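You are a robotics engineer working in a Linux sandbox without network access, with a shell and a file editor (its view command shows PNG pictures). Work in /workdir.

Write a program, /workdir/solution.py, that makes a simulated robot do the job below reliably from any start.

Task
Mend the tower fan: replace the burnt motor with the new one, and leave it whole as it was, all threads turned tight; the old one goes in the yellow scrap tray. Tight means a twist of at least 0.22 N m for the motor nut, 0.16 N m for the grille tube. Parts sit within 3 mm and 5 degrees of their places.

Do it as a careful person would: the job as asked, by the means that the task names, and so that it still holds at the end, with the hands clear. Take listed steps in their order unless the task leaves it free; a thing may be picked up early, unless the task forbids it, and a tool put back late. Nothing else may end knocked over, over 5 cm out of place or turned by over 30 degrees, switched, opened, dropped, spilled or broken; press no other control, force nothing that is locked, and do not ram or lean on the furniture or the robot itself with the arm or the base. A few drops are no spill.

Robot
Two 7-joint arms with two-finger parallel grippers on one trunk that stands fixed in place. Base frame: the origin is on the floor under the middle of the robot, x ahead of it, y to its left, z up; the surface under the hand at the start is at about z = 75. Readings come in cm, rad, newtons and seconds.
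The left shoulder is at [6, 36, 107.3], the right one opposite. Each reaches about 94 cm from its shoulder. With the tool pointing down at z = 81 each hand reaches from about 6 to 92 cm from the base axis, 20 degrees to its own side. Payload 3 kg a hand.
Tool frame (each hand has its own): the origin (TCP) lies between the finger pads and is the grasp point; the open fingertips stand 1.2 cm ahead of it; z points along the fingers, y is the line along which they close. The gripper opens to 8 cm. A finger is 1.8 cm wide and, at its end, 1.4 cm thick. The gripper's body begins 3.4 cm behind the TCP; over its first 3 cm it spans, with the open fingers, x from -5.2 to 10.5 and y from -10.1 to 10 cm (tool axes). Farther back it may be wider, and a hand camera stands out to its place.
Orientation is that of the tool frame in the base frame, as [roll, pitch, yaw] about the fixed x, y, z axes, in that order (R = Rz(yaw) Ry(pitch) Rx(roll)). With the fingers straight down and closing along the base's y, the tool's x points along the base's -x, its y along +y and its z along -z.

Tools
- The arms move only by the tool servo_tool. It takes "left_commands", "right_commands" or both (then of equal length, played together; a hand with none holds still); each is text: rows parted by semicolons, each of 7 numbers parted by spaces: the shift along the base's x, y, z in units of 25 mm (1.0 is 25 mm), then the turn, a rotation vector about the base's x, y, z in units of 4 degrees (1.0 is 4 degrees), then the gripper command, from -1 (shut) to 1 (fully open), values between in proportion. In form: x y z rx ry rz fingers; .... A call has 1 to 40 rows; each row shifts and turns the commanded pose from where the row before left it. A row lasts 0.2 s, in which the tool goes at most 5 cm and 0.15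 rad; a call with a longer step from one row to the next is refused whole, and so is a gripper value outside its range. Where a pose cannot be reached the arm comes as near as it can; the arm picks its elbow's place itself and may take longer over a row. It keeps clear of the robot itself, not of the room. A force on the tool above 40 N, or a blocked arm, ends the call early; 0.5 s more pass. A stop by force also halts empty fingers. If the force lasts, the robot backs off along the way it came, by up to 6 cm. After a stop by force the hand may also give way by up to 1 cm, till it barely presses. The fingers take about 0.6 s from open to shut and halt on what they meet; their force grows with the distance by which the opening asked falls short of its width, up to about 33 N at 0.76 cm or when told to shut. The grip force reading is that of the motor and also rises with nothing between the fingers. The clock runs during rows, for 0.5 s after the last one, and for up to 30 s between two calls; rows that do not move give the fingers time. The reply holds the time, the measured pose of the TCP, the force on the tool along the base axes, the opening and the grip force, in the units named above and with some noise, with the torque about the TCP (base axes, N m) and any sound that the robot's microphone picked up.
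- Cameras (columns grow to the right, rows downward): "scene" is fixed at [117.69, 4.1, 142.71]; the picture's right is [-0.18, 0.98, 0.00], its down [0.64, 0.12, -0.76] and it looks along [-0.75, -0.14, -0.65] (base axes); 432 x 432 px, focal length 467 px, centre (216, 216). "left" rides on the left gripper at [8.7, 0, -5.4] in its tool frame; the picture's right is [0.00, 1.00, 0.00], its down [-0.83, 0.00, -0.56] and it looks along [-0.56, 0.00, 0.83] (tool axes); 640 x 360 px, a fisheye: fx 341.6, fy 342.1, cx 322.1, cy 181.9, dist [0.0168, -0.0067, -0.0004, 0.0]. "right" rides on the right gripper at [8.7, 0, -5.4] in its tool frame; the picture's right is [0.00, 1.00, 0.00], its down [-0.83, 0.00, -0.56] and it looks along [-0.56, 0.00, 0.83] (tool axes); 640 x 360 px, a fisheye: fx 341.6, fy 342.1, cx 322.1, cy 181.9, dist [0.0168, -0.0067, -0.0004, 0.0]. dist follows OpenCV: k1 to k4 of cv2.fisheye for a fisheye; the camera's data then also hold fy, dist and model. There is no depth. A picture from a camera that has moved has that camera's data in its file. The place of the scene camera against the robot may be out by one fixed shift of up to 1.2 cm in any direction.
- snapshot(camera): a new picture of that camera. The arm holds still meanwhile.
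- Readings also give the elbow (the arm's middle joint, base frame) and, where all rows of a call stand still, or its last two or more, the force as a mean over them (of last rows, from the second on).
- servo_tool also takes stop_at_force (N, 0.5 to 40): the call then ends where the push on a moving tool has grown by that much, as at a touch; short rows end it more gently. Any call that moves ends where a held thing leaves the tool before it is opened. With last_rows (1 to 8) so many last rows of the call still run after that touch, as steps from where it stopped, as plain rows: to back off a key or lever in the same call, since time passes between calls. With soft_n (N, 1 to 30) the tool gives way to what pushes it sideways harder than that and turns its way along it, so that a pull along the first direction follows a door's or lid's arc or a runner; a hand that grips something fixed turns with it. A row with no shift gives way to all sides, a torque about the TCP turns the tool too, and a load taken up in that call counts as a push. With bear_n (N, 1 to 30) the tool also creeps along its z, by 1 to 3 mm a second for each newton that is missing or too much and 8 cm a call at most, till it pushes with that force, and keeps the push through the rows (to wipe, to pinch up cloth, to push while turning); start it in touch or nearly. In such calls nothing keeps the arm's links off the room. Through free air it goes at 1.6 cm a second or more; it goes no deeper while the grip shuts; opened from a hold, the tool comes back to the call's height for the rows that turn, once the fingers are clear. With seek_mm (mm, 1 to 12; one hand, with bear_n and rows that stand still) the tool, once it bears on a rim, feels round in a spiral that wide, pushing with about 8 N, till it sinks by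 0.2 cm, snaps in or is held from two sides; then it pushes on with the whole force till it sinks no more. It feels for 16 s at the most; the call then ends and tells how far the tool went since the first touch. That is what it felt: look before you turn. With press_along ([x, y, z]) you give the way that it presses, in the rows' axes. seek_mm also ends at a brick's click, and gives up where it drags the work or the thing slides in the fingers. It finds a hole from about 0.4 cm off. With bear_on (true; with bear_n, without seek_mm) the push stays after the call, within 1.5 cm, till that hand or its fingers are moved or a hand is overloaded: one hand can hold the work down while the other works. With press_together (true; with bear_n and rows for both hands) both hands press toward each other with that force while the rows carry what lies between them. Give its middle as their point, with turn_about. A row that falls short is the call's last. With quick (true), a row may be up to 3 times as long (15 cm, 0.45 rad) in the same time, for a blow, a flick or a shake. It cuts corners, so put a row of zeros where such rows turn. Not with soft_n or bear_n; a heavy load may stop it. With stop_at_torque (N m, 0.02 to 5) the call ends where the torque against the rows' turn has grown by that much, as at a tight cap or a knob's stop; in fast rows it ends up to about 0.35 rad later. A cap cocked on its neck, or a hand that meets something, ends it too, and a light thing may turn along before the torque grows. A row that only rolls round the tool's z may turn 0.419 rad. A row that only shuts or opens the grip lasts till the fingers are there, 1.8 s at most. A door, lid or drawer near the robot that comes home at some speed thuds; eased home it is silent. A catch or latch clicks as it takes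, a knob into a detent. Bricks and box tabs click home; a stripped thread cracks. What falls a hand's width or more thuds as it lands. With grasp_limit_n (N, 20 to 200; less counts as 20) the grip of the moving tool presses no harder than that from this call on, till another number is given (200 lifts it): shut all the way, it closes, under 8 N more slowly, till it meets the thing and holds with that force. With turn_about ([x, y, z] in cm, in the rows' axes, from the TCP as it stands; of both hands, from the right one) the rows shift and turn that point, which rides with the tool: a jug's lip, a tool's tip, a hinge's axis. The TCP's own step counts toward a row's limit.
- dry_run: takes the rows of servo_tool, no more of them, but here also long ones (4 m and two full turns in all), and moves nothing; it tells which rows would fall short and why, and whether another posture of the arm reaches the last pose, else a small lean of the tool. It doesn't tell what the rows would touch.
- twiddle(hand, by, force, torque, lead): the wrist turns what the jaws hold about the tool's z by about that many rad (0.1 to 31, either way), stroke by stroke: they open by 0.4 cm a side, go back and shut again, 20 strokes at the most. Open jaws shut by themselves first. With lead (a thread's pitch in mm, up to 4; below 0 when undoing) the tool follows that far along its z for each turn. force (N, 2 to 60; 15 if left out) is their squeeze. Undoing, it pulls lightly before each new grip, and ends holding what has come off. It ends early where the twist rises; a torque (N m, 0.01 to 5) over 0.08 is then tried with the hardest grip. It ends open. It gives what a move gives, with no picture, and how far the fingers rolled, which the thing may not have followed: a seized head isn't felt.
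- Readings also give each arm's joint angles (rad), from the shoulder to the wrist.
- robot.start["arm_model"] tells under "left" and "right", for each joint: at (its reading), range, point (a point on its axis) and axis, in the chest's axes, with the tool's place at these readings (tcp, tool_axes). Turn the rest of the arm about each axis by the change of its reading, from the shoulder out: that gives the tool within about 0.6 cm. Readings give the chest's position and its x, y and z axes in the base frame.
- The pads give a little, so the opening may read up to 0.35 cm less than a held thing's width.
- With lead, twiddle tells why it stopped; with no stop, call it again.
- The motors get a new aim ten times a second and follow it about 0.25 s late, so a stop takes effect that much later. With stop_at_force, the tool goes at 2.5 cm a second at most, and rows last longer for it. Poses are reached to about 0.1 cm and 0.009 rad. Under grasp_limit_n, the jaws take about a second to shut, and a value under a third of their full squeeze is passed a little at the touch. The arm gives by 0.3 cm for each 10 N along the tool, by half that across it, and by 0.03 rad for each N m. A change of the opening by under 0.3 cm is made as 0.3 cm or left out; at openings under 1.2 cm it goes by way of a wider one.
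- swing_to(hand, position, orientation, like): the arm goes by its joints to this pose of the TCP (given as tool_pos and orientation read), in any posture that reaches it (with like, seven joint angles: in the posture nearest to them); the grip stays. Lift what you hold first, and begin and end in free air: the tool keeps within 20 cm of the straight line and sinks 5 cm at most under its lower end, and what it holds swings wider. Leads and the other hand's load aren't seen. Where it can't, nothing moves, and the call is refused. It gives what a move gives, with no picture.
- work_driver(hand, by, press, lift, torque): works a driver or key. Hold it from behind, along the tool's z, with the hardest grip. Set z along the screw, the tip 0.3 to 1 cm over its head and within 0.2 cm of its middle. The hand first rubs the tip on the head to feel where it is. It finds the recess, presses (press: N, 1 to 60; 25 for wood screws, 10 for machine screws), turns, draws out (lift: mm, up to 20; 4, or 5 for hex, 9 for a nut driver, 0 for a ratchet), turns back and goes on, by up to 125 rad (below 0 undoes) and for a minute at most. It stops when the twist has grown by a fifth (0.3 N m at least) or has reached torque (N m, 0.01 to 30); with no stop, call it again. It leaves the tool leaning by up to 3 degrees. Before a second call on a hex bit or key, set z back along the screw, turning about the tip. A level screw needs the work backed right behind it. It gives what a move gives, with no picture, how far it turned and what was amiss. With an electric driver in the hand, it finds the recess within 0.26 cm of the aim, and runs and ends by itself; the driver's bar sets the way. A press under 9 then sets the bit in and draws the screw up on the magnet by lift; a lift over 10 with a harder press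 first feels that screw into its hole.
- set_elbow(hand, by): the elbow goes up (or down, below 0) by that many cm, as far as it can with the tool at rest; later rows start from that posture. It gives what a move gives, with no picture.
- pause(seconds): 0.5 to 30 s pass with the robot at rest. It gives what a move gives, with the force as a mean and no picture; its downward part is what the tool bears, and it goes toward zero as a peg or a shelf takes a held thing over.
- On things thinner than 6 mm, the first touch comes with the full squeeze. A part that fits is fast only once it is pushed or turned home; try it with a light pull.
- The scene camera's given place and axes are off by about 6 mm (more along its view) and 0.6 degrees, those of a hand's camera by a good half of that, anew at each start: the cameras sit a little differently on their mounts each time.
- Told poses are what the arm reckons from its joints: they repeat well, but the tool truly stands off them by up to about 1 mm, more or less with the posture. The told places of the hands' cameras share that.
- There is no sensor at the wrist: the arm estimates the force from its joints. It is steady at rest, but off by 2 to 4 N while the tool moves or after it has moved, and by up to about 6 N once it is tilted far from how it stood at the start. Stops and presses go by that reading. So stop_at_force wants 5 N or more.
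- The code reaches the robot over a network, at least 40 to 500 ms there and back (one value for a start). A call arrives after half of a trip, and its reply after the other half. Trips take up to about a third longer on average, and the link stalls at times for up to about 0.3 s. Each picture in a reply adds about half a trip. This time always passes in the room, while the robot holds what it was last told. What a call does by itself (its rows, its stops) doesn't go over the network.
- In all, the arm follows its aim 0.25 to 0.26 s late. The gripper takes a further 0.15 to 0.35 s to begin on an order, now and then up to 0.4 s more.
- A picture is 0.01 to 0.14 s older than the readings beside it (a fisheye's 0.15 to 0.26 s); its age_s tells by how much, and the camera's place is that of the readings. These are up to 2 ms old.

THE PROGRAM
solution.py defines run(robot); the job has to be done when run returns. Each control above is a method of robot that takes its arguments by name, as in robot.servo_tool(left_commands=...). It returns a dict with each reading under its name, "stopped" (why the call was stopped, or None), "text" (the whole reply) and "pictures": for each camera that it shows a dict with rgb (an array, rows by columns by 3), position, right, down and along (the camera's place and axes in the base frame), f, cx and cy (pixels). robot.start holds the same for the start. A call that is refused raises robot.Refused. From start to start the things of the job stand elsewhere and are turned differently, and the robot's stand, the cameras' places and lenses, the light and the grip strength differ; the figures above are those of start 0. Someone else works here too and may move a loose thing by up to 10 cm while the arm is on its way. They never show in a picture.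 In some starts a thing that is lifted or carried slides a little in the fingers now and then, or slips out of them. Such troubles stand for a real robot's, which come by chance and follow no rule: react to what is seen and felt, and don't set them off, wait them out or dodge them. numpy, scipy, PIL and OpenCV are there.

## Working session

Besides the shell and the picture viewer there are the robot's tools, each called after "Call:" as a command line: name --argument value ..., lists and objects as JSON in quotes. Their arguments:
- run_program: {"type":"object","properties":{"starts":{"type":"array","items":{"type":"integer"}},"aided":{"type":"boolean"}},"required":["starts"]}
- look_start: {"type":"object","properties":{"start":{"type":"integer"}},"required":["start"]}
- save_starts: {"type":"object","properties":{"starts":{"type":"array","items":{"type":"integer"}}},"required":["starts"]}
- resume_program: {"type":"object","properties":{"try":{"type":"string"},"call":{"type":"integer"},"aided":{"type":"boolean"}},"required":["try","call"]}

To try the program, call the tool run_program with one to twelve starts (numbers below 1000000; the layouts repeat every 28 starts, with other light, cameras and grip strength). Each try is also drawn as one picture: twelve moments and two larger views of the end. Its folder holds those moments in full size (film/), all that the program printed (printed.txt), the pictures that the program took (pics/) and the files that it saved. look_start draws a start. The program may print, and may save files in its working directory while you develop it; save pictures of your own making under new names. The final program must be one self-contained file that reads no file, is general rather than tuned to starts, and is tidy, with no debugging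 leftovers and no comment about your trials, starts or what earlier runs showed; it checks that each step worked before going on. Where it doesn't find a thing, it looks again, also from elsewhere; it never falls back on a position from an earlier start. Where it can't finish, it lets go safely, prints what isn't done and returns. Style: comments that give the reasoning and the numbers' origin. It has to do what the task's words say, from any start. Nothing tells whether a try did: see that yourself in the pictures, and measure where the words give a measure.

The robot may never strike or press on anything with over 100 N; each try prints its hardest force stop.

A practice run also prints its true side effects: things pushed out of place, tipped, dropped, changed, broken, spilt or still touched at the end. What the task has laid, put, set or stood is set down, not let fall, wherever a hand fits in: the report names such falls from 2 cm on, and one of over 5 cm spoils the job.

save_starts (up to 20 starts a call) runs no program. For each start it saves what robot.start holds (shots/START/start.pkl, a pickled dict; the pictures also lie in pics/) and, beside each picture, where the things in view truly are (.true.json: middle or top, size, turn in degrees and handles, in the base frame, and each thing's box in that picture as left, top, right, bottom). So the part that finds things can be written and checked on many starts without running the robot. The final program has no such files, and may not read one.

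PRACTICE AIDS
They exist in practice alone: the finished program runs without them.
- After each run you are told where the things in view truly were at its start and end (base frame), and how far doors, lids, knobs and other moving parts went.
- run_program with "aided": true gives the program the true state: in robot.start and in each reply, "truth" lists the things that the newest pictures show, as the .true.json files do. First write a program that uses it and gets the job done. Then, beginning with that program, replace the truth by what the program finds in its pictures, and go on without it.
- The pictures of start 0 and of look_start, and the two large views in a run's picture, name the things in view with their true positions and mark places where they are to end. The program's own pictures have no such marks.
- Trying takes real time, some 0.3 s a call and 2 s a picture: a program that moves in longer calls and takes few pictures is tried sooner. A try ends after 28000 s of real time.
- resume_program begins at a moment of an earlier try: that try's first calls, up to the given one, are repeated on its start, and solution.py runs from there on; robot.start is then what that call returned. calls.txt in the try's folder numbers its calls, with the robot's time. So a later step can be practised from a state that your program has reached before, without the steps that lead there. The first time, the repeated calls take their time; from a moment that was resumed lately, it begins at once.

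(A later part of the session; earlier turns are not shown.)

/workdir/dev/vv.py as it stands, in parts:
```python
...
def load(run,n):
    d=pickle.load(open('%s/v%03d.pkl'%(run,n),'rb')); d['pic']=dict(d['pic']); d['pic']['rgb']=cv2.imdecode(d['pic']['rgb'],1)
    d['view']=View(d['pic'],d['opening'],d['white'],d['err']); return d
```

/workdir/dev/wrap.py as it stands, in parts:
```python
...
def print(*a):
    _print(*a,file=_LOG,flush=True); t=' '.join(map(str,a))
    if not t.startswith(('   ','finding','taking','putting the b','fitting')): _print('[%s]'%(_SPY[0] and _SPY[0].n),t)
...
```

```bash
cd /workdir && cat dev/wrap.py dev/inject.py probe.sh; ls runs | tail -30; cat dev/lg.sh
```

```text
# ================= development logging (not part of the final program)
import pickle as _pk, time as _tm, traceback as _tb
np.set_printoptions(precision=2, suppress=True, linewidth=220)
_N={'tower fan base':(BASE,2),'new motor':(NEW_MOTOR,2.4),'burnt motor':(OLD_MOTOR,2.4),'motor sleeve':(SLEEVE,.78),'motor nut':(NUT,1.6),'blower drum':(DRUM,5.15),'grille tube':(TUBE,6.6)}
_print=print; _LOG=open('log.txt','w'); _SPY=[None]
def print(*a):
    _print(*a,file=_LOG,flush=True); t=' '.join(map(str,a))
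    if not t.startswith(('   ','finding','taking','putting the b','fitting')): _print('[%s]'%(_SPY[0] and _SPY[0].n),t)
class _Spy:
    def __init__(s,r): s.r=r; s.start=r.start; s.Refused=r.Refused; s.truth={}; s.n=0; s.pics=0; s.note(r.start)
    def note(s,r):
        s.now={t['name']:t for t in r.get('truth') or []}; s.truth.update(s.now)
    def servo_tool(s,**k):
        t0=_tm.time(); r=s.r.servo_tool(**k); t0=_tm.time()-t0; s.n+=1; h='left' if 'left_commands' in k else 'right'
        rows=np.array([[float(v) for v in x.split()] for x in k[h+'_commands'].split(';')])
        R=Rotation.from_euler('xyz',r[h+'_orientation']).as_matrix()
        tail=[l.replace('the force on the tool changed by as much as was asked','FORCE').split('; the commanded')[0][:150]+(' heard'+l.split('heard')[1] if 'heard' in l[150:] else '') for l in r['text'].split('\n') if not l.startswith(('left_','right_','chest','time','stops so','head pan')) and 'joints allow' not in l]
        print('   #%d %.0fs(%.0f) %s n%d d%s t%.0f -> %s y%.1f l%.1f F%s T%s w%.2f'%(s.n,r['time'],t0,h[0],len(rows),rows[:,:3].sum(0)*2.5,rows[:,5].sum()*4,np.array(r[h+'_tool_pos']),np.degrees(np.arctan2(-R[0,1],R[1,1])),np.degrees(np.arcsin(R[2,0])),np.array(r[h+'_ft_force']),np.array(r[h+'_ft_torque']),r[h+'_grip_width']),*['%s=%s'%(a,b) for a,b in k.items() if 'comm' not in a],'|'.join(tail))
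        return r
    def snapshot(s,**k):
        r=s.r.snapshot(**k); s.n+=1; s.pics+=1; s.note(r); s.last=r; return r
    def __getattr__(s,n): return getattr(s.r,n)
def _err(spy,part,pose):
    for n,t in spy.now.items():
        if n in _N and _N[n][0].name==part.name: return 'err%s tilt%s yaw%s'%(pose.at(_N[n][1])-t['centre'],t.get('tilt'),t['yaw'])
    return ''
_look=Bench.look
def _l(self):
    before={p:q.foot for p,q in self.room.loose.items()}; tray=self.room.tray
    v=_look(self); spy=self.robot
    d=dict(pic={**v.pic,'rgb':cv2.imencode('.png',v.pic['rgb'])[1]},opening=self.arm.opening,white=self.arm.white,err=self.arm.mount_error,truth=list(spy.now.values()),held=self.held and (self.held.name,self.hold.foot,self.hold.axis),stack=[p.name for p in self.room.stack],loose={p.name:(q.foot,q.axis,q.perched) for p,q in self.room.loose.items()})
    _pk.dump(d,open('v%03d.pkl'%spy.n,'wb')); print('   #%d look'%spy.n,*['NOTICED %s %s->%s'%(p.name,before[p],q.foot) for p,q in self.room.loose.items() if p in before and apart(before[p],q.foot)>1.5],'TRAY %s'%self.room.tray.centre if self.room.tray is not tray else ''); return v
Bench.look=_l
_bs=best_sighting; _lastS=[None]
def best_sighting(ss):
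    ss=[s for s in ss if s]; _lastS[0]=max(ss,key=lambda s:s.score,default=None); return _bs(ss)
_ms=measure; _lastM=[None]
def measure(*a,**k): _lastM[0]=_ms(*a,**k); return _lastM[0]
def _q(s): return 'e%.2f c%.2f'%(s.edges,s.colours) if s else 'nothing'
_sight=Bench.sight
def _s(self,view,part):
    p=_sight(self,view,part); print('      sight',part.name,p and p.foot,_q(_lastS[0]),_err(self.robot,part,p) if p else 'FAILED'); return p
Bench.sight=_s
_sh=Bench.sight_slide
def _h(self,view):
    _lastS[0]=None; p=_sh(self,view); w=lambda h:Pose(view.tool_pos+view.tool_rot@h.foot,view.tool_rot@h.axis)
    print('      held',self.held.name,'slide %.2f'%p,'best other',_q(_lastS[0]),'nominal',_err(self.robot,self.held,w(self.hold))); return p
Bench.sight_slide=_h
_cal=Bench.calibrate
def _c(self,part):
    _cal(self,part); print('      calibrated',self.arm.side,self.arm.mount_error,_err(self.robot,part,self.room.loose[part]))
Bench.calibrate=_c
_run=run
def run(robot):
    t0=_tm.time(); spy=_SPY[0]=_Spy(robot)
    try: _run(spy)
    except Exception: print(_tb.format_exc())
    print('REAL %.0f s, cpu %.0f s, calls %d, pics %d'%(_tm.time()-t0,_tm.process_time(),spy.n,spy.pics))
_att=Job.attempt
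def _a(self,step,*args):
    try: return _att(self,step,*args)
    except (Mishap,Unfinished): raise
    except Exception: print(_tb.format_exc()); raise
Job.attempt=_a
_sp=search_perched
def search_perched(views,part,*a):
    p=_sp(views,part,*a); print('      perched',part.name,p and (p.at(part.height/2),round(p.tilt),round(p.heading)),_q(_lastS[0])); return p

# ================= practice only: drop parts on purpose.  DROPS[layout] = [(part, from_fan, rise, aside, lean), ...]
_carry=Job.carry
def _drop(self,tool):
    arm,part=self.arm,self.held
    if not hasattr(self,'drops'):
        b=np.array([t['centre'][:2] for t in self.robot.r.start['truth'] if t['name']=='tower fan base'] or [self.room.loose[BASE].foot[:2]])[0]
        lay=min(BASES,key=lambda k:np.linalg.norm(b-BASES[k])); self.drops=list(DROPS.get(lay,[])); self.rng=np.random.default_rng(lay+SEED)
    fan=apart(self.taken_from,self.room.loose[BASE].foot)<1.5
    for d in self.drops:
        if d[0] is part and d[1]==fan and not self.held_pose(arm.tool).fallen:
            self.drops.remove(d); a=self.rng.uniform(0,6.28); t=arm.tool
            arm.go(arm.drawn_in(t.raised(d[2]-CLEAR)),step=1.5); t=arm.tool
            if d[3] or d[4]: arm.go(arm.drawn_in(Tool(t.pos+d[3]*np.array([np.cos(a),np.sin(a),0]),t.yaw,t.lean+d[4])),step=1.5)
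            arm.set_opening(part.width+1.2); arm.play([],5)
            print('INJECTED drop of',part.name,d[1:])
            self.robot.snapshot(camera='scene')
            print('   truth',[(t['name'],t['centre'],t.get('tilt')) for t in self.robot.now.values() if part.name in t['name']])
            arm.set_opening(0)
            if arm.opening<0.2: raise Mishap('it slipped out of the fingers')
    return _carry(self,tool)
Job.carry=_drop
#!/bin/bash
# probe.sh < harness   (src + dev wrap + harness that overrides _run)
cd /workdir; cat src/*.py dev/wrap.py - > solution.py; python3 -m py_compile solution.py; rm -rf __pycache__
034_start5
034_start6
035_start0
035_start1
035_start11
035_start14
035_start19
035_start21
035_start24
035_start8
036_start0
036_start12
036_start21
036_start6
037_start0
037_start1
037_start13
037_start2
037_start21
037_start3
037_start4
037_start9
038_start0
038_start1
038_start15
038_start17
038_start2
038_start22
038_start4
038_start7
#!/bin/bash
# lg.sh run from to
awk -v a=$2 -v b=$3 '/^   #[0-9]+/{n=substr($1,2)+0} n>=a&&n<=b' runs/$1/log.txt | sed -E 's/ +/ /g; s/\[ /[/g; s/ \]/]/g; s/ T\[[^]]*\]//; s/stop_at_force/saf/; s/\((left|right) hand\)//; s/d\[0\. 0\. 0\.\] //; s/ t-?0 / /' | sed -E 's/head pan.*//' | cut -c1-${4:-190}
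```

```bash
cd /workdir && grep -n "INJECTED\|blocked\|leant" runs/038_start0/log.txt | cut -c1-260 | head -40; cat runs/038_start0/printed.txt | tail -30 | cut -c1-250
```

```text
192:INJECTED drop of burnt motor (1, 4.5, 1.2, 0)
243:INJECTED drop of new motor (0, 4.5, 0, 35)
256:   #199 387s(4) r n16 d[  0.11  -0.05 -19.8 ] t-0 -> [50.25 10.83 91.78] y61.6 l-0.1 F[ 0.7 -0.8 -1.6] T[ 0.13  0.06 -0.09] w4.20 the right forearm leant on something, up to 45 N|hardest press of base, trunk or arm so far: 44 N|stopped in row 13 (right han
257:again: the arm was stopped: stopped in row 13 (right hand): the arm was blocked (forearm on something outside); the commanded pose is now the measured one
261:   #203 395s(3) r n9 d[ -0.09  -0.1  -15.98] t-0 -> [50.39 10.74 88.02] y61.7 l0.2 F[ 1.7  0.4 -1.1] T[-0.06  0.15 -0.22] w4.20 the right forearm leant on something, up to 43 N|hardest press of base, trunk or arm so far: 44 N|stopped in row 7 (right hand):
262:again: the arm was stopped: stopped in row 7 (right hand): the arm was blocked (forearm on something outside); the commanded pose is now the measured one
266:   #207 401s(2) r n7 d[ -0.23  -0.05 -12.25] t-0 -> [50.21 10.71 83.12] y61.8 l0.1 F[ 2.7  0.  -1.7] T[ 0.05  0.3  -0.06] w4.20 the right forearm leant on something, up to 40 N|hardest press of base, trunk or arm so far: 44 N|stopped in row 7 (right hand):
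267:again: the arm was stopped: stopped in row 7 (right hand): the arm was blocked (forearm on something outside); the commanded pose is now the measured one
279:   #216 419s(3) r n15 d[ -1.29 -33.27   8.27] t-37 -> [ 42.72   1.37 107.97] y42.9 l-0.4 F[ 0.5 -1.4 -0.2] T[ 0.16 -0.01 -0.08] w6.00 the right upper arm leant on something, up to 83 N|hardest press of base, trunk or arm so far: 81 N|stopped in row 5 (righ
280:again: the arm was stopped: stopped in row 5 (right hand): the arm was blocked; the commanded pose is now the measured one
282:   #218 422s(2) r n13 d[ -0.75 -31.24   6.34] t-33 -> [ 42.56   1.45 108.27] y41.5 l-0.6 F[ 1.  -0.8 -2.2] T[ 0.05  0.12 -0.07] w7.80 the right upper arm leant on something, up to 54 N|hardest press of base, trunk or arm so far: 81 N|stopped in row 3 (righ
283:again: the arm was stopped: stopped in row 3 (right hand): the arm was blocked (upper arm on something outside); the commanded pose is now the measured one
284:Not done: fitting the new motor, and all that follows it (Unfinished('the arm was stopped: stopped in row 3 (right hand): the arm was blocked (upper arm on something outside); the commanded pose is now the measured one')).
285:   #219 424s(2) r n13 d[ -0.57 -31.33   6.03] t-32 -> [ 42.16   1.53 108.59] y40.4 l-0.7 F[ 1.4 -0.7 -1.9] T[-0.05  0.23 -0.15] w7.80 the right upper arm leant on something, up to 136 N|hardest press of base, trunk or arm so far: 126 N|stopped in row 3 (ri
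286:again: the arm was stopped: stopped in row 3 (right hand): the arm was blocked (upper arm on something outside); the commanded pose is now the measured one
288:   #221 427s(2) r n13 d[ -0.17 -31.4    5.69] t-31 -> [ 41.99   1.53 108.84] y39.3 l-0.7 F[ 0.  -1.8 -2.1] T[ 0.09 -0.03 -0.14] w7.80 the right upper arm leant on something, up to 33 N|hardest press of base, trunk or arm so far: 126 N|stopped in row 3 (rig
289:again: the arm was stopped: stopped in row 3 (right hand): the arm was blocked (upper arm on something outside); the commanded pose is now the measured one
291:   #223 430s(2) r n13 d[  0.   -31.41   5.46] t-30 -> [ 41.93   1.69 109.06] y38.0 l-0.8 F[ 1.5 -1.5 -2.5] T[ 0.09  0.07 -0.1 ] w7.80 the right upper arm leant on something, up to 38 N|hardest press of base, trunk or arm so far: 126 N|stopped in row 3 (rig
292:again: the arm was stopped: stopped in row 3 (right hand): the arm was blocked (upper arm on something outside); the commanded pose is now the measured one
294:   #225 432s(2) r n13 d[  0.07 -31.56   5.25] t-28 -> [ 41.69   1.64 109.33] y36.8 l-1.0 F[ 2.3 -2.6 -1.9] T[ 0.17  0.12 -0.05] w7.80 the right upper arm leant on something, up to 52 N|hardest press of base, trunk or arm so far: 126 N|stopped in row 3 (rig
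295:again: the arm was stopped: stopped in row 3 (right hand): the arm was blocked (upper arm on something outside); the commanded pose is now the measured one
297:   #227 435s(2) r n13 d[  0.28 -31.51   4.96] t-27 -> [ 41.67   1.69 109.58] y35.9 l-1.1 F[ 0.7 -0.9 -1.4] T[ 0.01 -0.05 -0.03] w7.80 the right upper arm leant on something, up to 44 N|hardest press of base, trunk or arm so far: 126 N|stopped in row 3 (rig
298:again: the arm was stopped: stopped in row 3 (right hand): the arm was blocked (upper arm on something outside); the commanded pose is now the measured one
300:   #229 438s(2) r n13 d[  0.32 -31.55   4.71] t-26 -> [ 41.48   1.74 109.81] y34.9 l-1.3 F[ 0.2 -0.5 -1.2] T[ 0.    0.08 -0.08] w7.80 the right upper arm leant on something, up to 48 N|hardest press of base, trunk or arm so far: 126 N|stopped in row 3 (rig
301:again: the arm was stopped: stopped in row 3 (right hand): the arm was blocked (upper arm on something outside); the commanded pose is now the measured one
303:   #231 440s(1) r n13 d[  0.51 -31.63   4.48] t-25 -> [ 41.45   1.76 110.05] y34.0 l-1.4 F[ 0.6 -2.9 -1.8] T[0.25 0.05 0.  ] w7.80 the right upper arm leant on something, up to 46 N|hardest press of base, trunk or arm so far: 126 N|stopped in row 3 (right 
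304:again: the arm was stopped: stopped in row 3 (right hand): the arm was blocked (upper arm on something outside); the commanded pose is now the measured one
306:   #233 443s(2) r n13 d[  0.55 -31.62   4.24] t-24 -> [ 41.27   1.83 110.22] y33.4 l-1.5 F[ 2.2 -0.8 -1.1] T[ 0.07  0.2  -0.06] w7.80 the right upper arm leant on something, up to 41 N|hardest press of base, trunk or arm so far: 126 N|stopped in row 3 (rig
307:again: the arm was stopped: stopped in row 3 (right hand): the arm was blocked (upper arm on something outside); the commanded pose is now the measured one
308:The hand could not be drawn back (Unfinished('the arm was stopped: stopped in row 3 (right hand): the arm was blocked (upper arm on something outside); the commanded pose is now the measured one')).
[150] INJECTED drop of burnt motor (1, 4.5, 1.2, 0)
[152] again: it slipped out of the fingers
[188] INJECTED drop of new motor (0, 4.5, 0, 35)
[190] again: it slipped out of the fingers
[194] again: the arm fell short of its goal
[199] again: the arm was stopped: stopped in row 13 (right hand): the arm was blocked (forearm on something outside); the commanded pose is now the measured one
[203] again: the arm was stopped: stopped in row 7 (right hand): the arm was blocked (forearm on something outside); the commanded pose is now the measured one
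[207] again: the arm was stopped: stopped in row 7 (right hand): the arm was blocked (forearm on something outside); the commanded pose is now the measured one
[214] again: the new motor was not where it was expected
[216] again: the arm was stopped: stopped in row 5 (right hand): the arm was blocked; the commanded pose is now the measured one
[218] again: the arm was stopped: stopped in row 3 (right hand): the arm was blocked (upper arm on something outside); the commanded pose is now the measured one
[218] Not done: fitting the new motor, and all that follows it (Unfinished('the arm was stopped: stopped in row 3 (right hand): the arm was blocked (upper arm on something outside); the commanded pose is now the measured one')).
[219] again: the arm was stopped: stopped in row 3 (right hand): the arm was blocked (upper arm on something outside); the commanded pose is now the measured one
[221] again: the arm was stopped: stopped in row 3 (right hand): the arm was blocked (upper arm on something outside); the commanded pose is now the measured one
[223] again: the arm was stopped: stopped in row 3 (right hand): the arm was blocked (upper arm on something outside); the commanded pose is now the measured one
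[225] again: the arm was stopped: stopped in row 3 (right hand): the arm was blocked (upper arm on something outside); the commanded pose is now the measured one
[227] again: the arm was stopped: stopped in row 3 (right hand): the arm was blocked (upper arm on something outside); the commanded pose is now the measured one
[229] again: the arm was stopped: stopped in row 3 (right hand): the arm was blocked (upper arm on something outside); the commanded pose is now the measured one
[231] again: the arm was stopped: stopped in row 3 (right hand): the arm was blocked (upper arm on something outside); the commanded pose is now the measured one
[233] again: the arm was stopped: stopped in row 3 (right hand): the arm was blocked (upper arm on something outside); the commanded pose is now the measured one
[233] The hand could not be drawn back (Unfinished('the arm was stopped: stopped in row 3 (right hand): the arm was blocked (upper arm on something outside); the commanded pose is now the measured one')).
[233] REAL 754 s, cpu 24 s, calls 233, pics 42
```

```bash
cd /workdir && cat src/10_parts.py src/20_view.py src/25_fit.py
```

```text
# ---------------------------------------------------------------- the parts

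@dataclass(eq=False)
class Part:
    """A turned part.  Heights count along its axis from its underside."""
    name: str
    bodies: list                                    # convex pieces with a clear outline: (radius, height) rings
    cores: list = field(default_factory=list)       # pieces without one: (radius, from, to)
    wall_marks: list = field(default_factory=list)  # rings where the side shows an edge
    end_marks: list = field(default_factory=list)   # rings where an upper face or the underside does
    bands: list = field(default_factory=list)       # colours of the side: (colour, radius, from, to)
    lids: list = field(default_factory=list)        # colours of upper faces: (colour, radius, height)
    unclear: tuple = (0, 0)                         # heights between which its outline is of no use
    grip: float = 0.0                               # height of the TCP on the part for carrying it
    turning_grip: float = 0.0                       # and for turning it
    width: float = 0.0                              # what the gripper reads when it holds the part
    seat: float = 0.0                               # height of its underside in the fan, over the table
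    pitch: float = 0.0                              # of its thread
    turns: float = 0.0                              # from where the thread takes to its seat
    twist: float = 0.0                              # N m that make it tight, as the task gives them

    @cached_property
    def cylinders(self):
        return [(max(r for r, _ in body), body[0][1], body[-1][1]) for body in self.bodies] + self.cores

    @property
    def radius(self):
        return max(radius for radius, _, _ in self.cylinders)

    @property
    def height(self):
        return max(top for _, _, top in self.cylinders)

    @property
    def body_height(self):
        """Its height without a shaft or a pin."""
        return self.bodies[0][-1][1]

    @property
    def slide_room(self):
        """How far it can slide before its body leaves the fingertips, which stand 1.2 cm ahead of the TCP."""
        return self.body_height - self.grip + 1.3

    def half_height(self, upward):
        """Half of its upright size when its axis has this upward share: 1 standing, 0 lying."""
        return self.height / 2 * abs(upward) + self.radius * np.sqrt(max(1 - upward ** 2, 0))

    def foot_over(self, spot, axis):
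        """Its foot when it rests with this axis and its middle is over this spot on the ground."""
        return spot + self.half_height(axis[2]) * UP - self.height / 2 * axis

    def lowest(self, pose):
        """The point under its middle at the height of its lowest point."""
        return pose.at(self.height / 2) - self.half_height(pose.axis[2]) * UP

    @cached_property
    def patches(self):
        """Sample points of each coloured face: colour, points and outward normals."""
        found = []
        for colour, radius, low, high in self.bands:
            points = np.vstack([ring_points(radius, z, circle(12)) for z in (low, high)])
            found.append((colour, points, unit(points * [1, 1, 0])))
        for colour, radius, height in self.lids:
            found.append((colour, ring_points(radius, height, circle(12)), np.tile(UP, (12, 1))))
        return found


# The profiles are measured on pictures of the parts, to about 0.05 cm.
BASE = Part("base", [[(5.19, 0.6), (5.18, 2.0), (4.95, 2.4)]], cores=[(3.3, 2.4, 3.2), (1.75, 2.4, 4.0)],
            end_marks=[(2.9, 3.21)], bands=[("cream", 5.2, 1.0, 1.8)], lids=[("cream", 4.6, 2.6)])
CAN, BAND, SHAFT = [(1.21, 0.0), (1.21, 2.93)], [(1.21, 1.6), (1.21, 2.55)], [(0.37, 3.5), (0.37, 4.7)]
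# The new motor's can mirrors the table and shows no outline below its green band.
NEW_MOTOR = Part("new motor", [CAN, SHAFT], wall_marks=BAND, end_marks=[(1.21, 2.93)], unclear=(-1, 1.55),
                 bands=[("green", 1.2, 1.85, 2.3), ("brass", 0.37, 3.9, 4.4)], lids=[("steel", 0.9, 2.93)],
                 grip=2.9, width=2.37, seat=2.6)
OLD_MOTOR = Part("burnt motor", [CAN, SHAFT], wall_marks=BAND,
                 bands=[("soot", 1.2, 0.3, 1.2), ("red", 1.2, 1.85, 2.3)], lids=[("burnt", 0.9, 2.93)],
                 grip=2.9, width=2.37, seat=2.6)
SLEEVE = Part("motor sleeve", [[(1.65, 0.0), (1.65, 1.56)]], end_marks=[(1.65, 1.56), (0.46, 1.56), (1.25, 0.0)],
              bands=[("orange", 1.65, 0.3, 1.2)], lids=[("orange", 1.35, 1.56)], grip=1.65, width=3.26, seat=4.3)
NUT = Part("motor nut", [[(2.21, 0.0), (2.21, 3.17)]], end_marks=[(2.21, 3.17), (0.45, 3.17), (1.77, 0.0)],
           bands=[("grey", 2.2, 0.5, 2.6)], lids=[("grey", 1.8, 3.17)],
           grip=2.5, turning_grip=2.5, width=4.37, seat=3.0, pitch=0.2, turns=3.05, twist=0.22)
DRUM = Part("blower drum", [[(2.03, 0.0), (2.03, 8.6)]], cores=[(0.3, 8.6, 10.3)],
            wall_marks=[(2.03, 1.3), (2.03, 4.67), (2.03, 5.0)], end_marks=[(2.03, 8.6)],
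            bands=[("blue", 2.0, 0.6, 3.5), ("blue", 2.0, 5.5, 8.0)], lids=[("pale blue", 1.6, 8.6)],
            grip=7.6, width=4.0, seat=6.4)
# The cap spins on the tube at 0.1 to 0.2 N m, and the pads get past its rim only when the palm lies on it.
# So the turning grip aims 0.5 cm deeper than that and ends at the touch.  The tube is carried by its cap.
TUBE = Part("grille tube", [[(2.81, 0.0), (2.87, 12.33), (2.87, 15.05), (2.65, 15.3)]], wall_marks=[(2.87, 12.33)],
            bands=[("cream", 2.8, 0.9, 2.0), ("cream", 2.8, 11.7, 12.0), ("dark", 2.87, 12.8, 14.6)],
            lids=[("dark", 2.2, 15.3)], unclear=(3.0, 11.4),
            grip=13.8, turning_grip=11.35, width=5.66, seat=2.6, pitch=0.3, turns=2, twist=0.16)

# Colours as logarithms of red/green, blue/green and brightness, each less the table's value: that
# takes out the light and the camera's cast.  Middle and spread are measured on pictures.
COLOURS = {
    "table": ((0.02, -0.01, 0.0), (0.055, 0.04, 1.5)),
    "floor": ((0.06, -0.27, 0.0), (0.05, 0.04, 1.5)),
    "cream": ((0.27, -0.245, 0.3), (0.055, 0.05, 0.9)),
    "dark": ((0.19, -0.10, -0.6), (0.08, 0.055, 0.55)),
    "grey": ((0.165, -0.165, -0.1), (0.06, 0.05, 0.9)),
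    "steel": ((0.22, -0.17, 0.3), (0.08, 0.08, 0.7)),
    "blue": ((-0.42, 0.42, -0.9), (0.3, 0.18, 1.4)),
    "pale blue": ((-0.12, 0.27, -0.35), (0.15, 0.11, 0.9)),
    "green": ((-0.7, -0.6, -0.75), (0.45, 0.3, 1.2)),
    "brass": ((0.38, -1.10, -0.6), (0.17, 0.55, 1.0)),
    "burnt": ((0.56, -0.65, -1.2), (0.15, 0.55, 0.65)),
    "soot": ((0.6, -1.05, -1.55), (0.35, 1.0, 0.6)),
    "red": ((1.0, -0.95, -1.1), (0.32, 0.95, 0.7)),
    "orange": ((0.8, -0.85, -0.3), (0.18, 0.5, 1.0)),
    "yellow": ((0.52, -1.6, -0.3), (0.12, 0.62, 1.1)),
}

TRAY_HALF = np.array([7.5, 5.5])            # the tray's half length and half width
TRAY_HEIGHT, TRAY_WALL, TRAY_FLOOR = 3.5, 0.6, 0.4


@dataclass
class Pose:
    """Where a part is: the middle of its underside, and its axis."""
    foot: np.ndarray
    axis: np.ndarray = field(default_factory=UP.copy)
    perched: bool = False                           # it has dropped on the fan and rests there anyhow

    @cached_property
    def frame(self):
        return frame_about(self.axis)

    @property
    def tilt(self):
        return np.degrees(np.arccos(np.clip(self.axis[2], -1, 1)))

    @property
    def fallen(self):
        return self.tilt > 45

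    @property
    def upset(self):
        return self.fallen or self.perched

    @property
    def heading(self):
        return np.degrees(np.arctan2(self.axis[1], self.axis[0]))

    def at(self, height):
        return self.foot + height * self.axis

    def place(self, local):
        return self.foot + local @ self.frame.T

    def local(self, points):
        return (points - self.foot) @ self.frame

    def nudged(self, change, axes, pivot):
        """The pose after a shift (change[:3]) and a turn about the pivot (change[3:]) along these axes."""
        spin = Rotation.from_rotvec(axes @ change[3:], degrees=True).as_matrix()
        return Pose(pivot + spin @ (self.foot - pivot) + axes @ change[:3], spin @ self.axis, self.perched)


# ---------------------------------------------------------------- pictures

# The hand camera's place and axes (right, down, along) in the tool frame, as its pictures tell them.
CAMERA_POS = np.array([8.66, 0, -5.41])
CAMERA_AXES = np.array([[0, 1, 0], [-0.8268, 0, -0.5625], [-0.5625, 0, 0.8268]])
# A finger's corners in the tool frame; y counts outward from the pad's face.
FINGER = np.array([(x, y, z) for x in (-0.9, 0, 0.9) for y, z in
                   [(0, 1.2), (1.4, 1.2), (0, -1.0), (1.55, -0.6), (2.5, -2.0), (1.6, -3.4), (3.4, -3.4)]])


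def finger_points(opening, side, swell=0.0):
    points = FINGER + swell * np.sign(FINGER - [0, 1, -0.8])
    return (points + [0, opening / 2, 0]) * [1, side, 1]


def log_colours(rgb):
    logs = np.log(cv2.GaussianBlur(rgb.astype(np.float32), (0, 0), 1.0) + 3)
    return np.stack([logs[..., 0] - logs[..., 1], logs[..., 2] - logs[..., 1], logs.mean(-1)], -1)


def table_colour(rgb):
    """The colour of the table in a picture from high up, where it is the one large blue thing."""
    colours = log_colours(rgb)
    blueness = colours[..., 1] - colours[..., 0]
    return np.median(colours[blueness > np.percentile(blueness, 85) - 0.15], axis=0)


class View:
    """A hand camera's picture, with the place of the camera and of the tool that carries it."""

    def __init__(self, pic, opening, white, mount_error):
        self.pic = pic
        self.height, self.width = pic["rgb"].shape[:2]
        self.told_axes = Rotation.from_matrix([pic["right"], pic["down"], pic["along"]]).as_matrix()
        self.tool_rot = self.told_axes.T @ CAMERA_AXES
        self.tool_pos = pic["position"] - self.tool_rot @ CAMERA_POS
        self.remount(mount_error)
        self.colours = log_colours(pic["rgb"]) - white
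        self.likenesses = {}
        # Edges are measured on the square root of the brightness, so that dark parts count too.
        self.smooth = cv2.GaussianBlur(np.sqrt(pic["rgb"].astype(np.float32) + 4), (0, 0), 0.8)
        self.usable = np.zeros((self.height, self.width), np.uint8)
        self.usable[3:-3, 3:-3] = 1
        for side in (-1, 1):
            corners = self.project(self.tool_pos + finger_points(opening, side, 0.2) @ self.tool_rot.T)
            cv2.fillConvexPoly(self.usable, cv2.convexHull(corners.round().astype(np.int32)), 0)

    def remount(self, error):
        """Allow for a camera that sits off its told place by a shift and a turn (tool axes)."""
        self.eye = self.pic["position"] + self.tool_rot @ error[:3]
        self.axes = self.told_axes @ Rotation.from_rotvec(self.tool_rot @ error[3:], degrees=True).as_matrix().T

    def project(self, points):
        """Pixels of points in the base frame (OpenCV's fisheye model)."""
        c = (points - self.eye) @ self.axes.T
        rho = np.hypot(c[..., 0], c[..., 1]) + 1e-9
        theta = np.minimum(np.arctan2(rho, c[..., 2]), 1.5)
        t2, k = theta * theta, self.pic["dist"]
        scale = theta * (1 + t2 * (k[0] + t2 * (k[1] + t2 * (k[2] + t2 * k[3])))) / rho
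        return np.stack([self.pic["cx"] + self.pic["f"] * scale * c[..., 0],
                         self.pic["cy"] + self.pic["fy"] * scale * c[..., 1]], -1)

    def sample(self, colour, points):
        """How like the colour the picture is at these points (0 to 1), and whether it shows them."""
        if colour not in self.likenesses:
            middle, spread = np.float32(COLOURS[colour])
            self.likenesses[colour] = 1 / (1 + ((((self.colours - middle) / spread) ** 2).sum(-1) / 2.5) ** 3)
        rows, columns = self.indices(points)
        return self.likenesses[colour][rows, columns], self.usable[rows, columns] > 0

    def shows(self, points):
        return self.usable[self.indices(points)] > 0

    def indices(self, points):
        """Rows and columns of points; what is out of the picture lands on its unusable border."""
        pixels = self.project(points) + 0.5
        return (np.clip(pixels[..., 1], 0, self.height - 1).astype(int),
                np.clip(pixels[..., 0], 0, self.width - 1).astype(int))

    def find_edges(self, pixels, normals, reach):
        """The clearest edge within reach pixels along each normal: its offset and strength."""
        steps = np.arange(-reach - 1, reach + 1.01, 0.5)
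        at = (pixels[:, None] + steps[:, None] * normals[:, None]).astype(np.float32)
        along = np.float32(normals[:, None, ::-1] * [1, -1])
        colours = sum(cv2.remap(self.smooth, at + k * along, None, cv2.INTER_CUBIC,
                                borderMode=cv2.BORDER_REPLICATE) for k in (-1, 0, 1)) / 3
        slope = np.linalg.norm(colours[:, 2:] - colours[:, :-2], axis=2)
        before, mid, after, steps = slope[:, :-2], slope[:, 1:-1], slope[:, 2:], steps[2:-2]
        peaks = np.where((mid >= before) & (mid >= after), mid, 0)
        best = np.argmax(peaks * np.exp(-0.5 * (steps / reach) ** 2), axis=1)
        b, m, a, strength = (x[np.arange(len(best)), best] for x in (before, mid, after, peaks))
        fraction = np.clip((a - b) / np.maximum(2 * (2 * m - a - b), 1e-6), -0.5, 0.5)
        return steps[best] + 0.5 * fraction, strength


# ---------------------------------------------------------------- parts in pictures

def hidden_by(cylinders, points, eye, margin):
    """Which points the eye cannot see for the cylinders (all in the part's own axes)."""
    way = eye - points
    a = (way[..., :2] ** 2).sum(-1) + 1e-9
    b = (way[..., :2] * points[..., :2]).sum(-1)
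    rise = np.where(np.abs(way[..., 2]) < 1e-9, 1e-9, way[..., 2])
    hidden = np.zeros(a.shape, bool)
    for radius, low, high in cylinders:
        square = b * b - a * ((points[..., :2] ** 2).sum(-1) - (radius + margin) ** 2)
        root = np.sqrt(np.maximum(square, 0))
        t0, t1 = (low - margin - points[..., 2]) / rise, (high + margin - points[..., 2]) / rise
        enter = np.maximum(np.maximum((-b - root) / a, np.minimum(t0, t1)), 0)
        leave = np.minimum(np.minimum((-b + root) / a, np.maximum(t0, t1)), 1)
        hidden |= (square > 0) & (enter < leave)
    return hidden


def in_sight(view, points, others):
    """Which points are in the picture and not behind one of the other parts."""
    seen = view.shows(points)
    for part, pose in others.items():
        seen &= ~hidden_by(part.cylinders, pose.local(points), pose.local(view.eye), 0.1)
    return seen


def outline(rings, eye, spacing):
    """Points along a convex body's outline as the eye sees it, and the outline's direction there."""
    points = np.vstack([ring_points(r, z, circle(96)) for r, z in rings])
    seen = (points - eye) @ frame_about(unit(unit(points - eye).mean(0)))
    flat = seen[:, :2] / np.maximum(seen[:, 2:], 0.1)
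    order = cv2.convexHull(flat.astype(np.float32), returnPoints=False).ravel()
    order = np.append(order, order[0])
    run = np.append(0, np.cumsum(np.linalg.norm(np.diff(flat[order], axis=0), axis=1)))
    stops = np.arange(0, run[-1], spacing)
    here, ahead = (np.column_stack([np.interp(s, run, c) for c in points[order].T])
                   for s in (stops, (stops + 0.2 * spacing) % run[-1]))
    return here, unit(ahead - here + 1e-9)


def visible_edges(view, part, pose, others):
    """The part's edges that the picture should show: points and directions in its own axes."""
    eye, cylinders = pose.local(view.eye), part.cylinders
    spacing = 4 / view.pic["f"]                     # one point every four pixels
    pieces = []
    for i, rings in enumerate(part.bodies):
        points, ways = outline(rings, eye, spacing)
        rest = [c for c in cylinders[:i] + cylinders[i + 1:] if c[2] > cylinders[i][1]]
        pieces.append((points, ways, ~hidden_by(rest, points, eye, 0.08)))
    for mark in part.wall_marks + part.end_marks:
        angles = circle(int(2 * np.pi * mark[0] / (spacing * np.linalg.norm(eye - [0, 0, mark[1]]))) + 6)
        points = ring_points(*mark, angles)
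        facing = ring_points(1, 0, angles) if mark in part.wall_marks else UP if mark[1] else -UP
        seen = ((unit(eye - points) * facing).sum(1) > 0.2) & ~hidden_by(cylinders, points + 0.12 * facing, eye, 0)
        pieces.append((points, ring_points(1, 0, angles + np.pi / 2), seen))
    points, ways, seen = (np.concatenate(p) for p in zip(*pieces))
    seen &= (points[:, 2] <= part.unclear[0]) | (points[:, 2] >= part.unclear[1])
    seen &= in_sight(view, pose.place(points), others)
    return points[seen], ways[seen]


class EdgeMatch:
    """The edges of a part at some pose, each paired with the clearest edge near it in the picture."""

    def __init__(self, view, part, pose, others, reach):
        self.points, ways = visible_edges(view, part, pose, others)
        world = pose.place(self.points)
        pixels = view.project(world)
        along = unit(view.project(pose.place(self.points + 0.02 * ways)) - pixels + 1e-9)
        self.normals = along[:, ::-1] * [1, -1]
        offsets, strength = view.find_edges(pixels, self.normals, reach) if len(pixels) else np.zeros((2, 0))
        self.targets = pixels + offsets[:, None] * self.normals
        self.weights = np.clip((strength - 0.1) / 0.4, 0, 1)     # grain stays under 0.1, outlines pass 0.5
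        # Blades, ribs and lobes keep a true edge up to 0.07 cm off the turned profile.
        near = np.abs(offsets) < np.maximum(1.3, 0.07 * view.pic["f"] / np.linalg.norm(world - view.eye, axis=1))
        self.support = (self.weights * near).sum() / max(len(pixels), 20)

    def errors(self, view, pose):
        return self.weights * ((view.project(pose.place(self.points)) - self.targets) * self.normals).sum(1)


def fit_edges(scene, slack, reach):
    """The numbers x for which the parts of scene(x) lie best on the pictures' edges.

    scene(x) lists (view, part, pose, others); slack tells how far each number is likely to be from 0.
    """
    slack = np.asarray(slack, float)
    moves = np.diag(slack)[slack > 0]
    amounts = np.zeros(len(moves))
    for span in (reach, 0.7 * reach, 0.4 * reach, 3, 2):
        span = max(round(span), 2)
        matches = [EdgeMatch(*item, span) for item in scene(amounts @ moves)]

        def errors(a):
            return np.concatenate([m.errors(item[0], item[2]) for m, item in zip(matches, scene(a @ moves))])

        now = errors(amounts)
        slopes = np.column_stack([(errors(amounts + step) - now) / 1e-3 for step in 1e-3 * np.eye(len(moves))])
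        change = np.zeros(len(moves))
        for _ in range(6):
            # Far misses count less.  Neighbouring points err alike, so each counts as 2 px unsure.
            weights = 0.25 / (1 + ((now + slopes @ change) / max(0.7, span / 4)) ** 2)
            change = np.linalg.solve(slopes.T @ (slopes * weights[:, None]) + np.eye(len(moves)),
                                     -slopes.T @ (weights * now) - amounts)
        amounts += change
    return amounts @ moves


def colour_score(view, part, feet, axis, others, ground=None):
    """How well the picture's colours agree with the part standing at each of these feet (0 to 1)."""
    frame = frame_about(axis)
    eyes = ((view.eye - feet) @ frame)[:, None]
    total = weight = 0
    for colour, points, normals in part.patches:
        world = feet[:, None] + points @ frame.T
        seen = ((unit(eyes - points) * normals).sum(-1) > 0.2) & in_sight(view, world, others)
        seen &= ~hidden_by(part.cylinders, points + 0.25 * normals, eyes, 0)
        count = seen.sum(1)
        share = np.minimum(count / 3, 1)
        total = total + share * (view.sample(colour, world)[0] * seen).sum(1) / np.maximum(count, 1)
        weight = weight + share
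    score = total / np.maximum(weight, 0.5 * len(part.patches))
    if ground is None:
        return score
    # The ground must show all round the part: that tells it from the drawings on the leaflet.
    # A lying part hides more of it from a near camera.
    out = 0.6 + part.radius * (1 + 0.4 * np.hypot(*axis[:2]))
    world = feet[:, None] + np.vstack([ring_points(out, z, circle(12)) for z in (0, part.height)]) @ frame.T
    world[..., 2] = feet[:, None, 2] + part.lowest(Pose(np.zeros(3), axis))[2]
    local = (world - feet[:, None]) @ frame
    seen = in_sight(view, world, others) & ~hidden_by(part.cylinders, local, eyes, 0.2)
    around = (view.sample(ground, world)[0] * seen).sum(1) / np.maximum(seen.sum(1), 6)
    return score * np.minimum(around / 0.7, 1)


@dataclass
class Sighting:
    pose: Pose
    edges: float                                    # the share of its edges that the picture shows
    colours: float

    @property
    def score(self):
        return self.edges * self.colours

    @property
    def sure(self):
        return self.edges > 0.5 and self.colours > 0.4 and self.score > 0.33


def rated(view, part, pose, others):
    return Sighting(pose, EdgeMatch(view, part, pose, others, 2).support,
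                    colour_score(view, part, pose.foot[None], pose.axis, others)[0])


def measure(view, part, guess, others, slack, axes=np.eye(3), pivot=None, miss=0.5):
    """Fit the part's edges, from a guess that misses by up to so many cm.  The slack is as for Pose.nudged."""
    pivot = guess.foot if pivot is None else pivot
    reach = np.clip(miss * view.pic["f"] / np.linalg.norm(view.eye - guess.at(part.height / 2)), 4, 16)
    change = fit_edges(lambda x: [(view, part, guess.nudged(x, axes, pivot), others)], slack, reach)
    return rated(view, part, guess.nudged(change, axes, pivot), others)


def best_sighting(sightings):
    """The best of the sure sightings, or None."""
    return max((s for s in sightings if s and s.sure), key=lambda s: s.score, default=None)


STANDING, LYING = [UP], list(ring_points(1, 0, circle(24)))


def search(view, part, centre, radius, others, ground="table", axes=STANDING):
    """Look for the part within the radius of the centre: on the centre's height, with one of these axes."""
    step = min(part.radius / 2.5, 1.0)
    spots = disc_points(centre, radius, step)
    if axes is LYING:
        # So many axes take long, so they are only tried where one of the part's colours shows.
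        middles = spots[:, None] + disc_points(part.radius * UP, 0.3, 0.3)
        likeness = np.max([np.multiply(*view.sample(colour, middles)) for colour, *_ in part.bands], axis=(0, 2))
        spots = spots[likeness > 0.3]
    else:
        spots = spots[view.shows(spots) | view.shows(spots + part.height * UP)]

    def rate(places, axis):
        return colour_score(view, part, part.foot_over(places, axis), axis, others, ground)

    scores, sightings = np.array([rate(spots, axis) for axis in axes]), []
    slack = (0.7, 0.7, 0, 0, 0, 10 * (axes is LYING))
    while len(sightings) < 3 * len(axes) and scores.max(initial=0) > 0.25:
        which, where = np.unravel_index(np.argmax(scores), scores.shape)
        axis, near = axes[which], disc_points(spots[where], 2.5 * step, step / 3)
        fine = rate(near, axis)
        guess = Pose(part.foot_over(near[fine >= 0.93 * fine.max()].mean(0), axis), axis)
        for _ in range(3 if axes is LYING else 1):  # colours place a lying part roughly, so its fit is repeated
            sightings.append(measure(view, part, guess, others, slack, pivot=guess.at(part.height / 2)))
            guess = sightings[-1].pose
        scores[which, apart(spots, spots[where]) < part.radius + 1] = 0
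        scores[scores < 0.7 * fine.max()] = 0
    return best_sighting(sightings)



def search_perched(views, part, centre, others):
    """The pose of a part that rests at any slant on the fan at this centre, from several pictures; or None."""
    step = min(part.radius / 2.5, 1.0)
    middles = np.vstack([disc_points(centre + z * UP, BASE.radius + part.height / 2, step)
                         for z in np.arange(part.radius, 8 + part.height / 2, step)])
    for other, pose in others.items():
        middles = middles[part_distance(other, pose, middles) > 0]
    for view in views:
        middles = middles[np.max([view.sample(colour, middles)[0] for colour, *_ in part.patches], axis=0) > 0.3]

    def fitted(pose):
        pivot = pose.at(part.height / 2)
        change = fit_edges(lambda x: [(view, part, pose.nudged(x, np.eye(3), pivot), others) for view in views],
                           [0.5] * 3 + [12] * 3, 7)
        ratings = [rated(view, part, pose.nudged(change, np.eye(3), pivot), others) for view in views]
        return Sighting(ratings[0].pose, *np.mean([(r.edges, r.colours) for r in ratings], axis=0))

    sightings = []
    for axis in np.vstack([UP] + [ring_points(np.sin(tilt), np.cos(tilt), circle(12)) for tilt in (0.5, 1, 1.5)]):
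        feet = middles - part.height / 2 * axis
        scores = np.mean([colour_score(view, part, feet, axis, others) for view in views], axis=0)
        if scores.max(initial=0) > 0.4:
            sightings.append(fitted(Pose(feet[scores >= 0.9 * scores.max()].mean(0), axis, perched=True)))
    seen = best_sighting(fitted(s.pose) for s in sorted(sightings, key=lambda s: -s.score)[:6])
    if seen is None or seen.edges < 0.7:            # with so much freedom a wrong fit still gets 0.6
        return None
    return seen.pose if seen.pose.tilt > 8 else Pose(seen.pose.at(part.height / 2) - part.height / 2 * UP, UP, True)
```

```bash
cd /workdir && sed -n 236,282p runs/038_start0/log.txt | sed -E 's/ +/ /g; s/\[ /[/g; s/ \]/]/g; s/ T\[[^]]*\]//' | cut -c1-260; ls runs/038_start0 | head -20; sed -n 185,200p runs/038_start0/calls.txt | cut -c1-200; python3 - <<'E'
import pickle
s=pickle.load(open('/workdir/shots/0/start.pkl','rb'))
for k,v in s['arm_model']['right'].items(): print(k,v)
print([k for k in s])
E
```

```text
 #183 361s(3) r n7 d[0. 0. 1.6] t0 -> [50.3 11.01 79.47] y62.0 l0.3 F[2.9 0.3 -4.6] w2.34 stop_at_force=15 
 #184 look 
 held new motor slide 0.00 best other e0.33 c0.56 nominal err[-0.04 0.03 -0.01] tilt0 yaw161.0
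 #185 363s(3) r n5 d[0. 0. 2.9] t0 -> [50.33 11. 82.45] y62.0 l-0.1 F[2.1 2.1 -3.1] w2.34 
 #186 366s(4) r n9 d[0. 0. 0.] t0 -> [50.33 10.97 82.41] y62.0 l35.2 F[0.2 -0.1 -1.] w2.34 
 #187 367s(1) r n1 d[0. 0. 0.] t0 -> [50.34 10.98 82.4] y62.0 l35.2 F[0.3 -0.2 -0.5] w3.54 
 #188 368s(1) r n5 d[0. 0. 0.] t0 -> [50.34 10.98 82.4] y62.0 l35.2 F[0.1 -0.3 -0.4] w3.54 
INJECTED drop of new motor (0, 4.5, 0, 35)
 truth [('new motor', [51.2, 12.5, 76.2], 90)]
 #190 370s(2) r n1 d[0. 0. 0.] t0 -> [50.34 10.98 82.4] y62.0 l35.2 F[0.3 0. -0.5] w0.00 
again: it slipped out of the fingers
 #191 370s(1) r n1 d[0. 0. 0.] t0 -> [50.33 10.98 82.4] y62.0 l35.2 F[0.3 0.1 -0.6] w0.00 
 #192 372s(1) r n1 d[0. 0. 0.] t0 -> [50.33 10.98 82.4] y62.0 l35.2 F[0. -0.1 -0.6] w4.20 
 #193 373s(1) r n3 d[0. 0. 0.4] t0 -> [50.31 10.98 82.8] y62.0 l34.9 F[0.6 -0.4 -1.6] w4.20 
 #194 376s(4) r n17 d[-7.68 -8.7 23.2] t-16 -> [50.1 10.74 95.63] y62.0 l34.8 F[0. 0.6 -0.7] w4.20 right hand out of reach, approached as far as the arm can: row 5 (row 5: the arm would meet the other arm; short by 2.4 cm and 0.0 rad)
again: the arm fell short of its goal
 #195 378s(2) l n7 d[-4.98 2.54 12.] t-0 -> [36.99 32.42 126.26] y-9.7 l0.0 F[0.2 -0.4 -0.3] w8.01 
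 #196 379s(1) r n1 d[0. 0. 0.] t0 -> [50.1 10.75 95.61] y62.0 l34.9 F[0.2 0.7 -0.4] w6.00 
 #197 382s(2) r n9 d[0. 0. 7.] t0 -> [50.07 10.74 102.6] y62.0 l35.2 F[0.3 0.5 -1.3] w6.00 
 #198 383s(1) r n1 d[0. 0. 0.] t0 -> [50.07 10.74 102.6] y62.0 l35.2 F[0.2 0.4 -1.1] w4.20 
 #199 387s(4) r n16 d[0.11 -0.05 -19.8] t-0 -> [50.25 10.83 91.78] y61.6 l-0.1 F[0.7 -0.8 -1.6] w4.20 the right forearm leant on something, up to 45 N|hardest press of base, trunk or arm so far: 44 N|stopped in row 13 (right hand): the arm was blocked (forearm
again: the arm was stopped: stopped in row 13 (right hand): the arm was blocked (forearm on something outside); the commanded pose is now the measured one
 #200 388s(1) r n1 d[0. 0. 0.] t0 -> [50.24 10.83 91.77] y61.6 l-0.1 F[0.7 -0.5 -1.9] w6.00 hardest press of base, trunk or arm so far: 44 N
 #201 391s(3) r n9 d[0. 0. 7.] t0 -> [50.27 10.79 98.78] y61.6 l-0.2 F[1.3 0.3 -1.7] w6.00 hardest press of base, trunk or arm so far: 44 N
 #202 392s(1) r n1 d[0. 0. 0.] t0 -> [50.27 10.79 98.78] y61.6 l-0.2 F[1.5 0.1 -2.] w4.20 hardest press of base, trunk or arm so far: 44 N
 #203 395s(3) r n9 d[-0.09 -0.1 -15.98] t-0 -> [50.39 10.74 88.02] y61.7 l0.2 F[1.7 0.4 -1.1] w4.20 the right forearm leant on something, up to 43 N|hardest press of base, trunk or arm so far: 44 N|stopped in row 7 (right hand): the arm was blocked (forearm on
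again: the arm was stopped: stopped in row 7 (right hand): the arm was blocked (forearm on something outside); the commanded pose is now the measured one
 #204 396s(1) r n1 d[0. 0. 0.] t0 -> [50.38 10.75 88.03] y61.7 l0.2 F[1.4 0.5 -1.3] w6.00 hardest press of base, trunk or arm so far: 44 N
 #205 398s(2) r n9 d[0. 0. 7.] t0 -> [50.41 10.74 95.06] y61.7 l0.1 F[1.8 0. -2.1] w6.00 hardest press of base, trunk or arm so far: 44 N
 #206 399s(1) r n1 d[0. 0. 0.] t0 -> [50.41 10.74 95.05] y61.7 l0.1 F[2. 0. -2.1] w4.20 hardest press of base, trunk or arm so far: 44 N
 #207 401s(2) r n7 d[-0.23 -0.05 -12.25] t-0 -> [50.21 10.71 83.12] y61.8 l0.1 F[2.7 0. -1.7] w4.20 the right forearm leant on something, up to 40 N|hardest press of base, trunk or arm so far: 44 N|stopped in row 7 (right hand): the arm was blocked (forearm on
again: the arm was stopped: stopped in row 7 (right hand): the arm was blocked (forearm on something outside); the commanded pose is now the measured one
 #208 402s(1) r n1 d[0. 0. 0.] t0 -> [50.2 10.73 83.13] y61.8 l0.1 F[2.2 0.2 -1.7] w6.00 hardest press of base, trunk or arm so far: 44 N
 #209 405s(3) r n9 d[0. 0. 7.] t0 -> [50.28 10.74 90.16] y61.7 l0.3 F[1.5 -0.1 -2.8] w6.00 hardest press of base, trunk or arm so far: 44 N
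 #210 406s(1) r n1 d[0. 0. 0.] t0 -> [50.28 10.74 90.16] y61.7 l0.3 F[1.7 0. -2.5] w4.20 hardest press of base, trunk or arm so far: 44 N
 #211 408s(2) r n6 d[-0.1 -0.05 -7.36] t-0 -> [50.13 10.68 82.81] y61.7 l0.0 F[1.2 0.1 -1.] w4.20 hardest press of base, trunk or arm so far: 44 N
 #212 look 
 sight new motor None e0.42 c0.15 FAILED
 #213 411s(4) r n14 d[-6.83 -7.25 23.19] t-15 -> [43.27 3.38 106.03] y46.6 l-0.2 F[0.4 0.9 -0.9] w4.20 hardest press of base, trunk or arm so far: 44 N
 #214 look 
 sight base [74.38 -12.28 75.] e0.98 c0.59 err[-0.12 0.02 0.] tilt0 yaw164.0
again: the new motor was not where it was expected
 #215 416s(4) r n1 d[0. 0. 0.] t0 -> [43.28 3.39 106.03] y46.6 l-0.2 F[0.3 0.9 -1.] w6.00 hardest press of base, trunk or arm so far: 44 N
 #216 419s(3) r n15 d[-1.29 -33.27 8.27] t-37 -> [42.72 1.37 107.97] y42.9 l-0.4 F[0.5 -1.4 -0.2] w6.00 the right upper arm leant on something, up to 83 N|hardest press of base, trunk or arm so far: 81 N|stopped in row 5 (right hand): the arm was blocked
again: the arm was stopped: stopped in row 5 (right hand): the arm was blocked; the commanded pose is now the measured one
 #217 420s(1) r n1 d[0. 0. 0.] t0 -> [42.74 1.36 107.96] y42.9 l-0.4 F[0.7 -1.6 -0.4] w7.80 hardest press of base, trunk or arm so far: 81 N
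 #218 422s(2) r n13 d[-0.75 -31.24 6.34] t-33 -> [42.56 1.45 108.27] y41.5 l-0.6 F[1. -0.8 -2.2] w7.80 the right upper arm leant on something, up to 54 N|hardest press of base, trunk or arm so far: 81 N|stopped in row 3 (right hand): the arm was blocked (upper
calls.txt
film
film.png
log.txt
pics
printed.txt
solution.py
v003.pkl
v005.pkl
v007.pkl
v009.pkl
v012.pkl
v038.pkl
v041.pkl
v046.pkl
v048.pkl
v050.pkl
v055.pkl
v058.pkl
v063.pkl
185 363.3 s servo_tool
186 365.7 s servo_tool
187 366.7 s servo_tool
188 368.3 s servo_tool
189 368.4 s snapshot
190 369.7 s servo_tool
191 370.5 s servo_tool
192 371.6 s servo_tool
193 372.9 s servo_tool
194 376.1 s servo_tool
195 378.1 s servo_tool
196 379.3 s servo_tool
197 381.7 s servo_tool
198 383.0 s servo_tool
199 386.9 s servo_tool
200 388.2 s servo_tool
at [-0.02129, -0.32062, -0.00262, 2.29808, -0.00052, 1.16396, -0.02339]
range [[-2.86234, 2.86234], [-1.72788, 1.72788], [-2.86234, 2.86234], [0.10472, 3.03687], [-2.86234, 2.86234], [-0.57596, 3.12414], [-3.64774, 2.07694]]
point [[6.0, -36.0, 0.0], [6.0, -36.0, 0.0], [-3.96, -35.79, 29.99], [3.87, -35.98, 32.59], [42.39, -36.89, 24.98], [42.39, -36.89, 24.98], [51.19, -37.09, 14.28]]
axis [[0.0, 0.0, 1.0], [0.0212, 0.9998, 0.0], [-0.3151, 0.0067, 0.949], [0.0237, 0.9997, 0.0008], [0.9182, -0.0215, -0.3956], [0.0236, 0.9997, 0.0004], [0.0002, 0.0004, -1.0]]
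slides [False, False, False, False, False, False, False]
tcp [51.19, -37.08, 4.28]
tool_axes [[-1.0, 0.0001, -0.0002], [0.0001, 1.0, 0.0004], [0.0002, 0.0004, -1.0]]
['stopped', 'text', 'time', 'left_tool_pos', 'left_orientation', 'left_ft_force', 'left_ft_torque', 'left_grip_width', 'left_gripper_force', 'left_joint angles', 'left_elbow', 'right_tool_pos', 'right_orientation', 'right_ft_force', 'right_ft_torque', 'right_grip_width', 'right_gripper_force', 'right_joint angles', 'right_elbow', 'chest position', 'chest axes', 'pictures', 'arm_model']
```

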